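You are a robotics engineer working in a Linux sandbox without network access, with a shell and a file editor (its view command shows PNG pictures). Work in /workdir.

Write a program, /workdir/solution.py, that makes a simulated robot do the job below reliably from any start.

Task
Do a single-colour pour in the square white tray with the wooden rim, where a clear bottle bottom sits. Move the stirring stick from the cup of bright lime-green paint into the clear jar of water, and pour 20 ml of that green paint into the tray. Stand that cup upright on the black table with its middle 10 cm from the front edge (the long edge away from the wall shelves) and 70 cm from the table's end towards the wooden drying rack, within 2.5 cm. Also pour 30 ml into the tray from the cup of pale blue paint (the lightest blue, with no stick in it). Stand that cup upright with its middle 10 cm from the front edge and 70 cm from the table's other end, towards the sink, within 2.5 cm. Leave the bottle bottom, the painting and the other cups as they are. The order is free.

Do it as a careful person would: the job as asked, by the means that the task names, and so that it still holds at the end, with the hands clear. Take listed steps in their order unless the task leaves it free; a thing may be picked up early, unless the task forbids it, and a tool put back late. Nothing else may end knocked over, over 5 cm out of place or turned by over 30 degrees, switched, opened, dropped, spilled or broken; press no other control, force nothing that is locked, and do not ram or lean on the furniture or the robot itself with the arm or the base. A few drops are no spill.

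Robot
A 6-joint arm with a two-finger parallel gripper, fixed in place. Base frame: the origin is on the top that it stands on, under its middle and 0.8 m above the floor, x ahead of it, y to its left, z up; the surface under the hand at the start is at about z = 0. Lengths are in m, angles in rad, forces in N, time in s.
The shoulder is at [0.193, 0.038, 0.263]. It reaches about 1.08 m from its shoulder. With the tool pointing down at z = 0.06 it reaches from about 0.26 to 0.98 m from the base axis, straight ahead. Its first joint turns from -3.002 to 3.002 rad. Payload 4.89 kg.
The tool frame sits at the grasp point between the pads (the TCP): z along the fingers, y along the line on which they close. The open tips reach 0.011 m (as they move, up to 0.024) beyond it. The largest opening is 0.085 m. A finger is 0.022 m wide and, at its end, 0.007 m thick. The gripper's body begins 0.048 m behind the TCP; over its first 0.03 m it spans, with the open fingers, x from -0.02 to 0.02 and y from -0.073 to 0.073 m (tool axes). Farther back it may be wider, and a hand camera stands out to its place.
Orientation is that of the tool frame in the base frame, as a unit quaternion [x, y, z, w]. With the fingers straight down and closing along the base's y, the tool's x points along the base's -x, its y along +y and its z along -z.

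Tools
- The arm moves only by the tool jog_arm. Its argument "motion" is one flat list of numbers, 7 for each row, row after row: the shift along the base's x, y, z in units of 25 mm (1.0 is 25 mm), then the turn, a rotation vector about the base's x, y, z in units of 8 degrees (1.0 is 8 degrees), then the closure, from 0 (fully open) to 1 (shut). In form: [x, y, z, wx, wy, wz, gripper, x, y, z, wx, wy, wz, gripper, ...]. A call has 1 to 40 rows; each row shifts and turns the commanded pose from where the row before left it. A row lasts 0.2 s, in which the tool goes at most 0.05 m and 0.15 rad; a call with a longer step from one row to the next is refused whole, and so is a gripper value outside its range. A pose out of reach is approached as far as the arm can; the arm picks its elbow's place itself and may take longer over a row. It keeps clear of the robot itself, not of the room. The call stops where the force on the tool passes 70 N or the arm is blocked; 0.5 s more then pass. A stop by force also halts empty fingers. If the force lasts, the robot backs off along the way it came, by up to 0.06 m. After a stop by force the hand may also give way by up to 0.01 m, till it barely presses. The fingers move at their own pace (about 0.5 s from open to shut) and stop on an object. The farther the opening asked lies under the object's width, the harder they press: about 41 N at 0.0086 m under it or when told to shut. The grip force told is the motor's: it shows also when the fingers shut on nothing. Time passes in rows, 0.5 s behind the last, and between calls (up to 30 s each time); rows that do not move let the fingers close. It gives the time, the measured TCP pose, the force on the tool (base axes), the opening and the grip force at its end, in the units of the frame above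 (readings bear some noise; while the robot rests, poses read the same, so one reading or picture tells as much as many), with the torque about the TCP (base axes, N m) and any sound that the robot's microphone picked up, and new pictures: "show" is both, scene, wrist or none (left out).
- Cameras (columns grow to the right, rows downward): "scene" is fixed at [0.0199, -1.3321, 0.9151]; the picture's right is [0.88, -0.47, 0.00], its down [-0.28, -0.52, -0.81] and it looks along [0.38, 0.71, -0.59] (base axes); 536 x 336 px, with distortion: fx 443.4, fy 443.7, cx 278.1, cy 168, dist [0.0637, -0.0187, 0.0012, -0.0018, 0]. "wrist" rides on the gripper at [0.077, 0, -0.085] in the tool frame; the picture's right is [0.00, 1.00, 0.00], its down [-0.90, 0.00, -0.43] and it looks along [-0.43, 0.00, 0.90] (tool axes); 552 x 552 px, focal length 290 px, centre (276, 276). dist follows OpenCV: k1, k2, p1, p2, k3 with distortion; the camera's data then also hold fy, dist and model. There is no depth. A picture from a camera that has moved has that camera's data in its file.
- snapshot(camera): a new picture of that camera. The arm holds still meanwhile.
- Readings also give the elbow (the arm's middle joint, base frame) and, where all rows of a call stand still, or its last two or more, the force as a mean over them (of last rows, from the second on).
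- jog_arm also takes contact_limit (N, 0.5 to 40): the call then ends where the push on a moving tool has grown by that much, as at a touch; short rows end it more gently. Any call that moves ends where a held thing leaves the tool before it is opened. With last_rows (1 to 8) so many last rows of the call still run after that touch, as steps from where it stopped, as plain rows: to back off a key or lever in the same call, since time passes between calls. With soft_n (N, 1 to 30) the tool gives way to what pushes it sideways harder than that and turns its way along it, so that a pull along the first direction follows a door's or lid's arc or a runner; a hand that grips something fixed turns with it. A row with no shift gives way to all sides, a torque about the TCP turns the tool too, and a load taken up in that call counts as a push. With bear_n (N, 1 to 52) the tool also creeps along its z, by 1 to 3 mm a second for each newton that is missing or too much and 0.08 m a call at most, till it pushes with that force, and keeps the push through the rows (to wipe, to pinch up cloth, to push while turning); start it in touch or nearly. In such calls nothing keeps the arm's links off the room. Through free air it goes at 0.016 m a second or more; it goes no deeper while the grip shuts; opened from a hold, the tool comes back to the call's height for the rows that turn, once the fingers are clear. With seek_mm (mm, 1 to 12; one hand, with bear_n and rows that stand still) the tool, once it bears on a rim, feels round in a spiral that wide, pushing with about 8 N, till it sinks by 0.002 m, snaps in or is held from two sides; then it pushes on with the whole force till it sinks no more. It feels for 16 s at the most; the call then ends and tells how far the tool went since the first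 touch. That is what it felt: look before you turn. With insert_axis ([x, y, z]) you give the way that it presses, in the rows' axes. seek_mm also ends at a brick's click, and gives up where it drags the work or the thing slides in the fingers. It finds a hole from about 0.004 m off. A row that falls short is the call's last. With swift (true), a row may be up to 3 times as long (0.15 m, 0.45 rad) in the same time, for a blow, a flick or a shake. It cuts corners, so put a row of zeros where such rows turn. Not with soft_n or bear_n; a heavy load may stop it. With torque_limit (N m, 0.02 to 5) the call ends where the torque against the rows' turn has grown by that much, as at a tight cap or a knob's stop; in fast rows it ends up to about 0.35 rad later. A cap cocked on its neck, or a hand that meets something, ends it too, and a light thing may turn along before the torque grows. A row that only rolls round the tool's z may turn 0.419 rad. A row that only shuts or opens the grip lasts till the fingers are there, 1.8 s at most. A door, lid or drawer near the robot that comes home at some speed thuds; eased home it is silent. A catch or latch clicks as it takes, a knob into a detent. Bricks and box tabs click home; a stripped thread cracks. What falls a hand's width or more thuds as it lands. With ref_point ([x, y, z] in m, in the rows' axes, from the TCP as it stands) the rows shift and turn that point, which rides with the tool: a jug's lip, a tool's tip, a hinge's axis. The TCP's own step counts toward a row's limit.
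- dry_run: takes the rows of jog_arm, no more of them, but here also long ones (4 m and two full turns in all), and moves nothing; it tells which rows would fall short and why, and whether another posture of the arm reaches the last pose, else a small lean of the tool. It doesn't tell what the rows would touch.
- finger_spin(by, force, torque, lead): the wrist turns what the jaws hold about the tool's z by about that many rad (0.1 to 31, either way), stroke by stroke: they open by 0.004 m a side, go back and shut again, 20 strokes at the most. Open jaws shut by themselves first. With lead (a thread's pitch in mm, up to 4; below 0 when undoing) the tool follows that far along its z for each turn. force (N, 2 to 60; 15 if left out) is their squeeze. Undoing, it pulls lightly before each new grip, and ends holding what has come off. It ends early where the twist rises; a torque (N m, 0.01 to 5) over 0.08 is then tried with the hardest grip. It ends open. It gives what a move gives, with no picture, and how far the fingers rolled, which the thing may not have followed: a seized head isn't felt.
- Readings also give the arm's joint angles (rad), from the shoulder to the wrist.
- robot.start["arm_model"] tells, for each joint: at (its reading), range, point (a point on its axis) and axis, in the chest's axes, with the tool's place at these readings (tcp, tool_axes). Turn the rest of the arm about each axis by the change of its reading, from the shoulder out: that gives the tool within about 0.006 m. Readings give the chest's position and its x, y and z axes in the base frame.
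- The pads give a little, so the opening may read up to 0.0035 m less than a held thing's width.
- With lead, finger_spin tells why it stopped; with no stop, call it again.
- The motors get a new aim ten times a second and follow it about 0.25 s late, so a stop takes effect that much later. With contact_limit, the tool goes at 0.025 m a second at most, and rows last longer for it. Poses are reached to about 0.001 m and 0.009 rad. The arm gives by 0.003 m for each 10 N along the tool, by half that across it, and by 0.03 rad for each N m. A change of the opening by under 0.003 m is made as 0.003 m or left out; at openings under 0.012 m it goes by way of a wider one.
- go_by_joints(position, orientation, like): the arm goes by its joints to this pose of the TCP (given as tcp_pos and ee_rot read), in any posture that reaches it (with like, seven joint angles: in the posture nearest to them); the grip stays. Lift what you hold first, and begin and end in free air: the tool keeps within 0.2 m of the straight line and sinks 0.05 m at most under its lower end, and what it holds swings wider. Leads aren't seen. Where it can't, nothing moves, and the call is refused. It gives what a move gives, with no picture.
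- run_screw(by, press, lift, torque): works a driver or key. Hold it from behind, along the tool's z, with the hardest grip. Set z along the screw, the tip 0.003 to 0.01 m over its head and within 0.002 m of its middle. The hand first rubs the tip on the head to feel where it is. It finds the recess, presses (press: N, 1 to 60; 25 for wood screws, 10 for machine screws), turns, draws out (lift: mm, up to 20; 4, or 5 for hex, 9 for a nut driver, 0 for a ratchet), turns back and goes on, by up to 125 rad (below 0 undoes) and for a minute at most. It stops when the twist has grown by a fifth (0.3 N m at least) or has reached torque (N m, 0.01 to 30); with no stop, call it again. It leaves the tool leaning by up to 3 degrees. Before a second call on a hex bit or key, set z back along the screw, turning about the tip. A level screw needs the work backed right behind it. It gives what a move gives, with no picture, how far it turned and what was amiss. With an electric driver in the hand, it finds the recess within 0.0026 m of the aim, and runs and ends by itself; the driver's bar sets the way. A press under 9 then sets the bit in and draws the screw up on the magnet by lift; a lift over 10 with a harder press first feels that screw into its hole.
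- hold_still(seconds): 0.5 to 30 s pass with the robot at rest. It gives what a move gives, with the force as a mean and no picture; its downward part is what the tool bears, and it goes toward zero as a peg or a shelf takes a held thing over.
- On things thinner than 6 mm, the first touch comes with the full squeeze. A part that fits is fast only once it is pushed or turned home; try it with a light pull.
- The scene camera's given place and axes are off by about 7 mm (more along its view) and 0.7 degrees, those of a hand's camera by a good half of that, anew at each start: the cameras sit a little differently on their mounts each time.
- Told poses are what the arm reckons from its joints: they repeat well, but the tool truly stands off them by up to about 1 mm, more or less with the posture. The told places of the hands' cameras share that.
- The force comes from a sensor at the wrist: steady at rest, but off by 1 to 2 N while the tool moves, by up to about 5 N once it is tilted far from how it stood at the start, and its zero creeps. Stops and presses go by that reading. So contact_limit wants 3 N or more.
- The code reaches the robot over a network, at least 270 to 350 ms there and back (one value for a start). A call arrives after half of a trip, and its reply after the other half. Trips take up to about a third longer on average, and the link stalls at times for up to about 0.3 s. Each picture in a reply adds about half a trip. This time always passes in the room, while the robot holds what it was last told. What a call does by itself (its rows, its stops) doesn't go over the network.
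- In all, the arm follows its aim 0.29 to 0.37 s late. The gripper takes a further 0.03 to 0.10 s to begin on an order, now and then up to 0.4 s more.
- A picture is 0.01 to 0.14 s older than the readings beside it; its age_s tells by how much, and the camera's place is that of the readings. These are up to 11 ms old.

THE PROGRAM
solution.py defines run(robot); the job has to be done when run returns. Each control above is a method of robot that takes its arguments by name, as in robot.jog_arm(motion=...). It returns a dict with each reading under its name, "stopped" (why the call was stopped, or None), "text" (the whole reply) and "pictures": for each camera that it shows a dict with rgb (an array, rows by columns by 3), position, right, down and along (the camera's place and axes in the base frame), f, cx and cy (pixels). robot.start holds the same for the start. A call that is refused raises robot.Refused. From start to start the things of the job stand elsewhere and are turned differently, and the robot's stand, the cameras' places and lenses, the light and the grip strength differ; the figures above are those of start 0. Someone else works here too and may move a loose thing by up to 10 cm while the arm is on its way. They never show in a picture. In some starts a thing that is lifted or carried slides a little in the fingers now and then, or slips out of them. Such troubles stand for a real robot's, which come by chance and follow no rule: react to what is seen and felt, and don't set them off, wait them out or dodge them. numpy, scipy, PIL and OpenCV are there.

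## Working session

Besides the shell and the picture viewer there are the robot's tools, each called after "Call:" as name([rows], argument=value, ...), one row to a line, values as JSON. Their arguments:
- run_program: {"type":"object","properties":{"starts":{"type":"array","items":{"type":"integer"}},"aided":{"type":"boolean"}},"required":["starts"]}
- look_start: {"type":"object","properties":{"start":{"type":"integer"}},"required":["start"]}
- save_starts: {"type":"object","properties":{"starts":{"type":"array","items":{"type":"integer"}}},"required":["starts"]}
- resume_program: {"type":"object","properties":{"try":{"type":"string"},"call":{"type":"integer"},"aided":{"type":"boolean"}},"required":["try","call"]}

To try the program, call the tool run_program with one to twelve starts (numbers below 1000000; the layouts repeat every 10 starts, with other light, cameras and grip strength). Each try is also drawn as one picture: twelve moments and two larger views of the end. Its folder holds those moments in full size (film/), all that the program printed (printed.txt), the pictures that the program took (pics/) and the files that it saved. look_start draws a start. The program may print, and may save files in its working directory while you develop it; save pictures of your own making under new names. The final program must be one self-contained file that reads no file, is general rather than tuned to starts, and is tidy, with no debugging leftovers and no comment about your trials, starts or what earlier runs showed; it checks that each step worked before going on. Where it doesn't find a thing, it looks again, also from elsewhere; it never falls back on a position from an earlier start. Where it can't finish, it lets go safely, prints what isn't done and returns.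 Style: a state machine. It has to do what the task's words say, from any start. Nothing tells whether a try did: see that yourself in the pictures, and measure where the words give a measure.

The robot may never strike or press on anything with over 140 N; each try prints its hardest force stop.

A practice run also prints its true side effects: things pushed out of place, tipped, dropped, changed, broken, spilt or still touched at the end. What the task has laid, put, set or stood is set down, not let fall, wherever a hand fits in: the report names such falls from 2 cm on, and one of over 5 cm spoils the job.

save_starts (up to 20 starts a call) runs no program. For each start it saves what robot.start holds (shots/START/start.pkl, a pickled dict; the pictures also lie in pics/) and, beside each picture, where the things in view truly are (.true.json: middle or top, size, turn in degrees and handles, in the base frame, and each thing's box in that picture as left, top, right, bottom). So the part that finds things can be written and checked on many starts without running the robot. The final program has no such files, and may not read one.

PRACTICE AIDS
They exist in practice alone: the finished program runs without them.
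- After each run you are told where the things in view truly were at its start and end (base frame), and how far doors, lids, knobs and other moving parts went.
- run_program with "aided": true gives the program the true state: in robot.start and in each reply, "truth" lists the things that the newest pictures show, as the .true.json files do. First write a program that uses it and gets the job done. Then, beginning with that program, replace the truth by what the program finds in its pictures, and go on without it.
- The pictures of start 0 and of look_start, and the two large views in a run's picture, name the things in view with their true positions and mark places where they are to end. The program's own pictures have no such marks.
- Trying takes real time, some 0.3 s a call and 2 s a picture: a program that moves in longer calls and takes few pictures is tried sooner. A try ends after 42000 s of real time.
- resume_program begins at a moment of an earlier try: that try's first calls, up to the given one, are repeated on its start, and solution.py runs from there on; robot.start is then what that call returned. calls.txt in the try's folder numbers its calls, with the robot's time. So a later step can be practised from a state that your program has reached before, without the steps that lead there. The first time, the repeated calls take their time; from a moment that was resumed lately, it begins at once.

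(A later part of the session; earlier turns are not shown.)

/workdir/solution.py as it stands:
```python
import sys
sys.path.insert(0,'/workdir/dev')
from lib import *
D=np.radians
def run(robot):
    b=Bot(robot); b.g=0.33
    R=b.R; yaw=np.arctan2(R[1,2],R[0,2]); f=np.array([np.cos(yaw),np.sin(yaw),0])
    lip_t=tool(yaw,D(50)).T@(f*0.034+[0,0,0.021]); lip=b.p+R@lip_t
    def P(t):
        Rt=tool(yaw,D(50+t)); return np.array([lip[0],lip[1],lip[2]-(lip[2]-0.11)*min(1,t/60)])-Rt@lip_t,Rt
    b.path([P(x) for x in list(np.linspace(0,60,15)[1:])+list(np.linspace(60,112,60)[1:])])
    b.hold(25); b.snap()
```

View /workdir/pics/a.png

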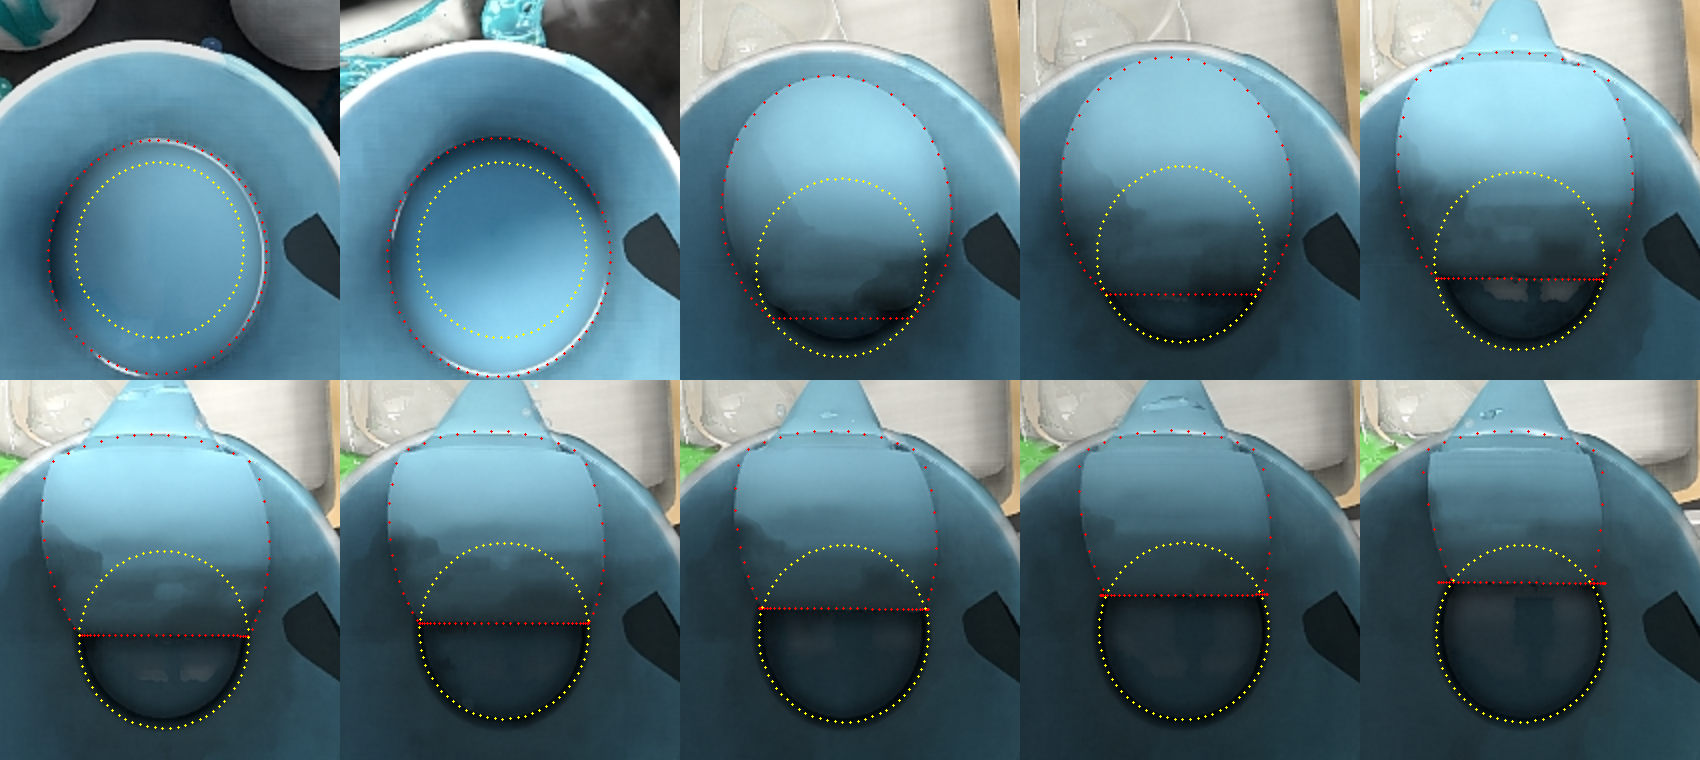

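```bash
cd /workdir; ls; ls dev; cat dev/build.sh; cat dev/p1_core.py
```

```text
dev
pics
runs
shots
solution.py
start0
__pycache__
build.sh
dump.py
lens.pkl
lib.py
logsheet.py
mont.py
ov.py
p1_core.py
p2_vision.py
p3_scene.py
p4_job.py
param.json
ring0.py
ring1.py
rp.py
sheet.py
t_cups.py
t_level.py
t_stick.py
t_table.py
truth.py
#!/bin/sh
# build.sh [final] [tail.py]: solution.py from the parts; "final" drops the lines marked dev
cd /workdir/dev
if [ "$1" = final ]; then cat p1_core.py p2_vision.py p3_scene.py p4_job.py | grep -v '# dev$' > ../solution.py
else cat p1_core.py p2_vision.py p3_scene.py p4_job.py $1 | grep -v 'import \*  # dev$' > ../solution.py; fi
python -c "import ast;ast.parse(open('/workdir/solution.py').read())" && wc -l ../solution.py
"""Paint pour: stick into the jar, measured pours into the tray, cups to their places.

Lengths are in m, angles in rad and volumes in ml. Poses are 4 x 4 matrices in the base frame.
"""
from copy import copy
from dataclasses import dataclass

import cv2
import numpy as np
from scipy.ndimage import gaussian_filter1d, map_coordinates, maximum_filter
from scipy.optimize import brentq, least_squares
from scipy.spatial.transform import Rotation

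DEG = np.pi / 180
UP = np.array([0.0, 0.0, 1.0])

# What the job asks for.
GREEN_ML, BLUE_ML = 20.0, 30.0
FROM_FRONT, FROM_END, PLACE_TOLERANCE = 0.10, 0.70, 0.025

# Sizes of the things.
CUP_HEIGHT, CUP_FOOT = 0.080, 0.024
RIM_INNER, RIM_MIDDLE, RIM_OUTER = 0.0335, 0.0345, 0.0355
JAR_RADIUS, JAR_HEIGHT, JAR_FLOOR = 0.042, 0.100, 0.004
STICK_LENGTH, STICK_WIDTH = 0.114, 0.010
TRAY_HALF, TRAY_HEIGHT, TRAY_FLOOR = 0.110, 0.022, 0.006
BOTTLE_RADIUS, BOTTLE_FOOT, BOTTLE_TOP = 0.050, 0.046, 0.052
PUDDLE_DEPTH = 0.0038
TABLE_LENGTH, TABLE_WIDTH = 1.9, 1.0

# The hand.
FULL_GAP = 0.085
CAMERA_PLACE = np.array([0.077, 0.0, -0.085])
CAMERA_AXES = Rotation.from_euler("ZX", [90, -25.5], degrees=True).as_matrix()
TRAVEL_HEIGHT = 0.22


class Trouble(Exception):
    """A step did not work; the state machine decides what follows."""


# ---------------------------------------------------------------- geometry

def unit(v):
    v = np.asarray(v, float)
    return v / np.linalg.norm(v, axis=-1, keepdims=True)


def heading(angle):
    """Level unit vectors at these angles from the base's x."""
    angle = np.asarray(angle, float)
    return np.stack([np.cos(angle), np.sin(angle), np.zeros_like(angle)], -1)


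def leaning(side, lean):
    """Unit vectors that lean from the upright by these angles towards these headings."""
    lean = np.asarray(lean, float)[..., None]
    return heading(side) * np.sin(lean) + UP * np.cos(lean)


def azimuth(v):
    return np.arctan2(v[..., 1], v[..., 0])


def wrap(angle):
    return (angle + np.pi) % (2 * np.pi) - np.pi


def at_height(point, z):
    return np.array([point[0], point[1], z])


def flat_distance(a, b):
    return float(np.hypot(a[0] - b[0], a[1] - b[1]))


def turn(rotation_vector):
    return Rotation.from_rotvec(rotation_vector).as_matrix()


def turn_between(a, b):
    """The rotation vector that takes pose a's axes to pose b's."""
    return Rotation.from_matrix(b[:3, :3] @ a[:3, :3].T).as_rotvec()


def axis_turns(axis, angles):
    return turn(np.multiply.outer(angles, np.eye(3)[axis]))


def make_pose(position, axes):
    pose = np.eye(4)
    pose[:3, :3], pose[:3, 3] = axes, position
    return pose


def shifted(pose, offset):
    return make_pose(pose[:3, 3] + offset, pose[:3, :3])


def turned_about(pose, point, rotation_vector):
    spin = turn(rotation_vector)
    return make_pose(point + spin @ (pose[:3, 3] - point), spin @ pose[:3, :3])


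def apply(pose, points):
    return np.asarray(points) @ pose[:3, :3].T + pose[:3, 3]


def tool_axes(yaw, pitch):
    """Fingers point along yaw and down by pitch, close level, and the camera is on top."""
    z = heading(yaw) * np.cos(pitch) - UP * np.sin(pitch)
    x = heading(yaw) * np.sin(pitch) + UP * np.cos(pitch)
    return np.column_stack([x, np.cross(z, x), z])


def straight(a, b, step=0.02, step_turn=0.08):
    """Poses from a to b on a straight line, both ends included."""
    shift, spin = b[:3, 3] - a[:3, 3], turn_between(a, b)
    count = int(np.ceil(max(np.linalg.norm(shift) / step, np.linalg.norm(spin) / step_turn, 1)))
    return [make_pose(a[:3, 3] + t * shift, turn(t * spin) @ a[:3, :3])
            for t in np.linspace(0, 1, count + 1)]


def timed_rows(path, step, step_turn):
    """One pose for each row of motion along a path, easing in and out."""
    legs = list(zip(path, path[1:]))
    spins = [turn_between(a, b) for a, b in legs]
    spans = [max(np.linalg.norm(b[:3, 3] - a[:3, 3]) / step, np.linalg.norm(spin) / step_turn, 1e-6)
             for (a, b), spin in zip(legs, spins)]
    marks = np.concatenate([[0], np.cumsum(spans)])
    for count in range(1, 10000):
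        rows = np.arange(count)
        pace = np.minimum(1, np.minimum(rows + 1, count - rows) / 3)
        if pace.sum() >= marks[-1]:
            break
    poses = []
    for mark in np.cumsum(pace) * marks[-1] / pace.sum():
        i = min(np.searchsorted(marks, mark) - 1, len(legs) - 1)
        (a, b), t = legs[i], (mark - marks[i]) / spans[i]
        poses.append(make_pose(a[:3, 3] + t * (b[:3, 3] - a[:3, 3]), turn(t * spins[i]) @ a[:3, :3]))
    return poses


# ---------------------------------------------------------------- the arm's shape

def tip_reach(gap):
    """How far the fingertips stand beyond the TCP at this opening."""
    return float(np.interp(gap, [0, 0.025, 0.045, 0.065, FULL_GAP], [0.024, 0.0235, 0.0215, 0.017, 0.011]))


def hand_spheres(gap):
    """The fingers, their links, the gripper's body and the camera as (x, y, z, radius) in tool axes."""
    tip, half = tip_reach(gap), gap / 2
    spheres = [(0, 0, -0.068, 0.020), (0, 0, -0.105, 0.042), (0, 0, -0.14, 0.042),
               (0.082, 0, -0.096, 0.036), (0.05, 0, -0.125, 0.025)]
    for side in (-1, 1):
        for x in (-0.0075, 0, 0.0075):
            spheres += [(x, side * (half + 0.0035), tip - back, 0.0042) for back in (0.0035, 0.012, 0.022)]
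            spheres.append((x, side * (half + 0.007), tip - 0.034, 0.008))
        spheres += [(0, side * (half + 0.011), tip - 0.055, 0.017),
                    (0, side * (half + 0.011), tip - 0.078, 0.022),
                    (0, side * 0.03, -0.09, 0.025)]
    return np.array(spheres)


class Kinematics:
    """Closed-form kinematics of the six joints, with the elbow up and the wrist unflipped."""

    TOOL_DOWN = np.diag([-1.0, 1.0, -1.0])
    FIRST_JOINT_LIMIT = 1.7

    def __init__(self, start):
        model = start["arm_model"]
        self.used = [i for i, axis in enumerate(model["axis"]) if np.any(axis)]
        points = np.array(model["point"])[self.used]
        side = np.array(model["axis"][self.used[1]])
        links = np.diff(points, axis=0)
        in_plane = np.linalg.norm(links - np.outer(links @ side, side), axis=1)
        self.origin = points[0] + start["chest position"]
        self.upper, self.fore = in_plane[1], in_plane[2]
        self.shoulder_offset = links[0] @ side
        self.offset = (points[4] - points[0]) @ side
        flange = np.array(model["tcp"]) - points[4]
        self.tool = flange @ model["axis"][self.used[5]]
        self.wrist = np.sqrt(flange @ flange - self.tool ** 2)
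        limits = np.array(model["range"])[self.used]
        self.low, self.high = limits[:, 0] + 0.05, limits[:, 1] - 0.05
        self.low[0], self.high[0] = -self.FIRST_JOINT_LIMIT, self.FIRST_JOINT_LIMIT
        self.low[2], self.low[4] = 0.25, 0.35
        self.high[4] = np.pi - 0.35

    def _links(self, q):
        """The elbow, the three wrist points and the poses for rows of joint angles."""
        out, side = heading(q[:, 0]), heading(q[:, 0] + np.pi / 2)

        def lean(angle):
            return out * np.sin(angle)[:, None] + UP * np.cos(angle)[:, None]

        bend = q[:, 1] + q[:, 2] - q[:, 3]
        elbow = self.origin + self.upper * lean(q[:, 1])
        first = elbow + self.fore * lean(q[:, 1] + q[:, 2])
        second = first + self.offset * side
        third = second + self.wrist * lean(bend + np.pi / 2)
        poses = np.tile(np.eye(4), (len(q), 1, 1))
        poses[:, :3, :3] = (axis_turns(2, q[:, 0]) @ axis_turns(1, bend) @ axis_turns(0, np.pi / 2 - q[:, 4])
                            @ self.TOOL_DOWN @ axis_turns(2, q[:, 5]))
        poses[:, :3, 3] = third + self.tool * poses[:, :3, 2]
        return elbow, first, second, third, poses

    def poses(self, q):
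        return self._links(np.atleast_2d(q))[-1]

    def joints(self, poses):
        """Joint angles for each pose; rows that are out of reach or range are NaN."""
        poses = np.reshape(poses, (-1, 4, 4))
        axes = poses[:, :3, :3]
        centre = poses[:, :3, 3] - self.tool * axes[:, :, 2] - self.origin
        with np.errstate(invalid="ignore"):
            radius = np.maximum(np.hypot(centre[:, 0], centre[:, 1]), self.offset)
            q0 = azimuth(centre) - np.arcsin(self.offset / radius)
            local = axis_turns(2, -q0) @ axes
            q4 = np.arccos(np.clip(local[:, 1, 2], -1, 1))
            bend = np.arctan2(-local[:, 0, 2], -local[:, 2, 2])
            unrolled = axis_turns(1, bend) @ axis_turns(0, np.pi / 2 - q4) @ self.TOOL_DOWN
            roll = unrolled.transpose(0, 2, 1) @ local
            q5 = np.arctan2(roll[:, 1, 0], roll[:, 0, 0])
            x = np.sum(centre * heading(q0), 1) - self.wrist * np.cos(bend)
            z = centre[:, 2] + self.wrist * np.sin(bend)
            q2 = np.arccos((x * x + z * z - self.upper ** 2 - self.fore ** 2) / (2 * self.upper * self.fore))
            q1 = np.arctan2(x, z) - np.arctan2(self.fore * np.sin(q2), self.upper + self.fore * np.cos(q2))
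            q3 = (q1 + q2 - bend - self.low[3]) % (2 * np.pi) + self.low[3]
            q = np.column_stack([q0, q1, q2, q3, q4, q5])
            q[~np.all((q >= self.low) & (q <= self.high), 1)] = np.nan
        return q

    def spheres(self, q):
        """The arm's links as spheres: (centres, radii) of the wrist, and of the long links."""
        elbow, first, second, third, poses = self._links(q)
        side, along = heading(q[:, 0] + np.pi / 2), poses[:, :3, 2]
        across = (third - second) / self.wrist
        wrist = [first - 0.02 * side, first + 0.06 * side, second - 0.02 * across, second + 0.04 * across,
                 third - 0.02 * along, third + 0.03 * along, third + 0.075 * along]
        shoulder = self.origin + self.shoulder_offset * side
        upper_end = elbow + self.shoulder_offset * side
        long = [elbow + t * (first - elbow) for t in np.linspace(0, 0.9, 8)]
        long += [shoulder + t * (upper_end - shoulder) for t in np.linspace(0, 1, 7)]
        return ((np.stack(wrist, 1), np.full(len(wrist), 0.048)),
                (np.stack(long, 1), np.array([0.06, 0.05] + [0.045] * 6 + [0.065] * 7)))


@dataclass
class Table:
    """The table top: its front corner at the rack's end, the way to the sink's end, and its length."""
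    corner: np.ndarray
    along: np.ndarray
    length: float

    @property
    def inward(self):
        return np.cross(UP, self.along)

    def depth(self, points):
        """How far these points lie behind the front edge."""
        return (points - self.corner) @ self.inward

    def point(self, from_rack_end, from_front):
        return self.corner + from_rack_end * self.along + from_front * self.inward


class Room:
    """What the arm must keep off: upright cylinders for the things, and zones for all else."""

    CLUTTER_HEIGHT = 0.035      # the painting, the tray and other flat things
    ARM_FLOOR = 0.10            # the arm's links stay above this anywhere
    BACK_STRIP = 0.72           # bottles and shelves stand beyond this distance from the front edge
    STAND = (0.0, 0.0, 0.24, 0.34)

    def __init__(self, kinematics, cylinders=(), table=None):
        self.kinematics, self.table = kinematics, table
        self.cylinders = np.array([self.STAND, *cylinders], float)

    def _gaps(self, centres, radii, floor):
        x, y, radius, top = self.cylinders.T
        beside = np.hypot(centres[..., 0, None] - x, centres[..., 1, None] - y) - radius
        above = centres[..., 2, None] - top
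        outside = np.hypot(np.maximum(beside, 0), np.maximum(above, 0))
        gaps = (outside + np.minimum(np.maximum(beside, above), 0)).min(-1)
        gaps = np.minimum(gaps, centres[..., 2] - floor)
        if self.table is not None:
            gaps = np.minimum(gaps, self.BACK_STRIP - self.table.depth(centres))
        return (gaps - radii).min()

    def clearance(self, path, tool, floor=CLUTTER_HEIGHT):
        """The least gap along a path for the arm and these tool spheres; -1 if it can't be followed."""
        path = np.reshape(path, (-1, 4, 4))
        q = self.kinematics.joints(path)
        if np.isnan(q).any() or (len(q) > 1 and np.abs(np.diff(q, axis=0)).max() > 0.6):
            return -1.0
        centres = np.einsum("nij,mj->nmi", path[:, :3, :3], tool[:, :3]) + path[:, None, :3, 3]
        wrist, (long, long_radii) = self.kinematics.spheres(q)
        to_arm = np.linalg.norm(centres[:, :, None] - long[:, None], axis=-1) - tool[:, 3, None] - long_radii
        return float(min(self._gaps(centres, tool[:, 3], floor), self._gaps(*wrist, self.ARM_FLOOR),
                         self._gaps(long[:, :8], long_radii[:8], self.ARM_FLOOR), to_arm.min() - 0.02))


# ---------------------------------------------------------------- moving

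class Arm:
    """Sends paths to the robot and keeps track of the pose that it was told to take."""

    def __init__(self, robot):
        self.robot, self.reading = robot, robot.start
        self.kinematics = Kinematics(robot.start)
        self.aim, self.closure = self.pose, 0.0

    @property
    def pose(self):
        return make_pose(self.reading["tcp_pos"], Rotation.from_quat(self.reading["ee_rot"]).as_matrix())

    @property
    def joints(self):
        return np.array(self.reading["joint angles"])[self.kinematics.used]

    @property
    def gap(self):
        return self.reading["finger_gap"]

    @property
    def squeeze(self):
        return self.reading["grasp_force"]

    def jog(self, poses, **options):
        """One row to each pose. Returns why the robot stopped early, or None."""
        for first in range(0, len(poses), 40):
            motion = []
            for pose in poses[first:first + 40]:
                motion += [*(pose[:3, 3] - self.aim[:3, 3]) / 0.025,
                           *turn_between(self.aim, pose) / (8 * DEG), self.closure]
                self.aim = pose
            try:
                self.reading = self.robot.jog_arm(motion=[float(x) for x in motion], **options)
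            except self.robot.Refused as refusal:
                self.aim = self.pose
                raise Trouble(f"a move was refused: {refusal}") from refusal
            miss, miss_turn = self.pose[:3, 3] - self.aim[:3, 3], turn_between(self.aim, self.pose)
            if self.reading["stopped"] or np.linalg.norm(miss) > 0.008 or np.linalg.norm(miss_turn) > 0.05:
                self.aim = self.pose
                return self.reading["stopped"] or "the arm fell short"
            self.aim = make_pose(self.aim[:3, 3] + 0.2 * miss, turn(0.2 * miss_turn) @ self.aim[:3, :3])
        return None

    def follow(self, path, step=0.04, step_turn=0.12):
        stopped = self.jog(timed_rows([self.aim, *path], step, step_turn))
        if stopped:
            raise Trouble(f"a move ended early: {stopped}")

    def touch(self, pose, force):
        """Creeps towards a pose till the push grows by this force; tells whether it did."""
        return self.jog(timed_rows([self.aim, pose], 0.0015, 0.02), contact_limit=force) is not None

    def set_gap(self, gap):
        self.closure = float(np.interp(gap, [0, 0.025, 0.042, 0.060, 0.068, FULL_GAP],
                                       [1, 0.7, 0.5, 0.3, 0.2, 0]))
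        self.jog([self.aim])

    def wait(self, seconds):
        self.reading = self.robot.hold_still(seconds=seconds)

    def route(self, goal, room, tool, margin=0.015):
        """A clear path to a pose through joint space, by way of higher poses if need be, or None."""
        for height in (0.0, TRAVEL_HEIGHT, TRAVEL_HEIGHT + 0.12):
            start, end = (shifted(p, UP * max(0, height - p[2, 3])) for p in (self.aim, goal))
            q = self.kinematics.joints([start, end])
            if np.isnan(q).any():
                continue
            swing = list(self.kinematics.poses(np.linspace(q[0], q[1], 2 + int(np.abs(q[1] - q[0]).max() / 0.04))))
            rise, fall = straight(self.aim, start), straight(end, goal)
            if (room.clearance(swing, tool) >= margin and room.clearance(fall, tool) >= 0
                    and not np.isnan(self.kinematics.joints(rise)).any()):
                return rise + swing + fall
        return None

    def level_route(self, start, goal, room, tool, margin=0.008):
        """A clear path round the base on which the tool turns about the upright alone, or None."""
        twist = turn_between(start, goal)[2]
        a, b = start[:3, 3], goal[:3, 3]
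        t = np.linspace(0, 1, 50)
        for detour in (0, 0.12, 0.25, 0.4, -0.12):
            radius = (1 - t) * np.hypot(*a[:2]) + t * np.hypot(*b[:2]) - detour * np.minimum(1, 2 * np.sin(np.pi * t))
            points = (radius[:, None] * heading((1 - t) * azimuth(a) + t * azimuth(b))
                      + np.outer((1 - t) * a[2] + t * b[2], UP))
            for angle in (twist, twist - np.copysign(2 * np.pi, twist)):
                path = [make_pose(point, spin @ start[:3, :3]) for point, spin in zip(points, axis_turns(2, t * angle))]
                if room.clearance(path, tool) >= margin:
                    return path + [goal]
        return None

    def viewpoint(self, place, target, room, roll_from=None):
        """The easiest tool pose that has the camera at this place and the target above the fingers."""
        sight = unit(target - place)
        level = unit(np.cross(sight, UP + [1e-3, 0, 0]))
        upright = np.column_stack([level, np.cross(sight, level), sight])
        poses = []
        for roll in np.arange(0, 360, 15) * DEG:
            axes = upright @ turn([0, 0, roll]) @ turn([-12 * DEG, 0, 0]) @ CAMERA_AXES.T
            poses.append(make_pose(place - axes @ CAMERA_PLACE, axes))
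        q = self.kinematics.joints(poses)
        wanted = self.joints if roll_from is None else np.append(self.joints[:5], roll_from)
        effort = np.nan_to_num(np.abs(q - wanted) @ [1, 1, 1, 1, 1, 0.7], nan=np.inf)
        tool = hand_spheres(self.gap)
        for i in np.argsort(effort)[:np.isfinite(effort).sum()]:
            if room.clearance([poses[i]], tool) >= 0.025:
                return poses[i]
        return None
```

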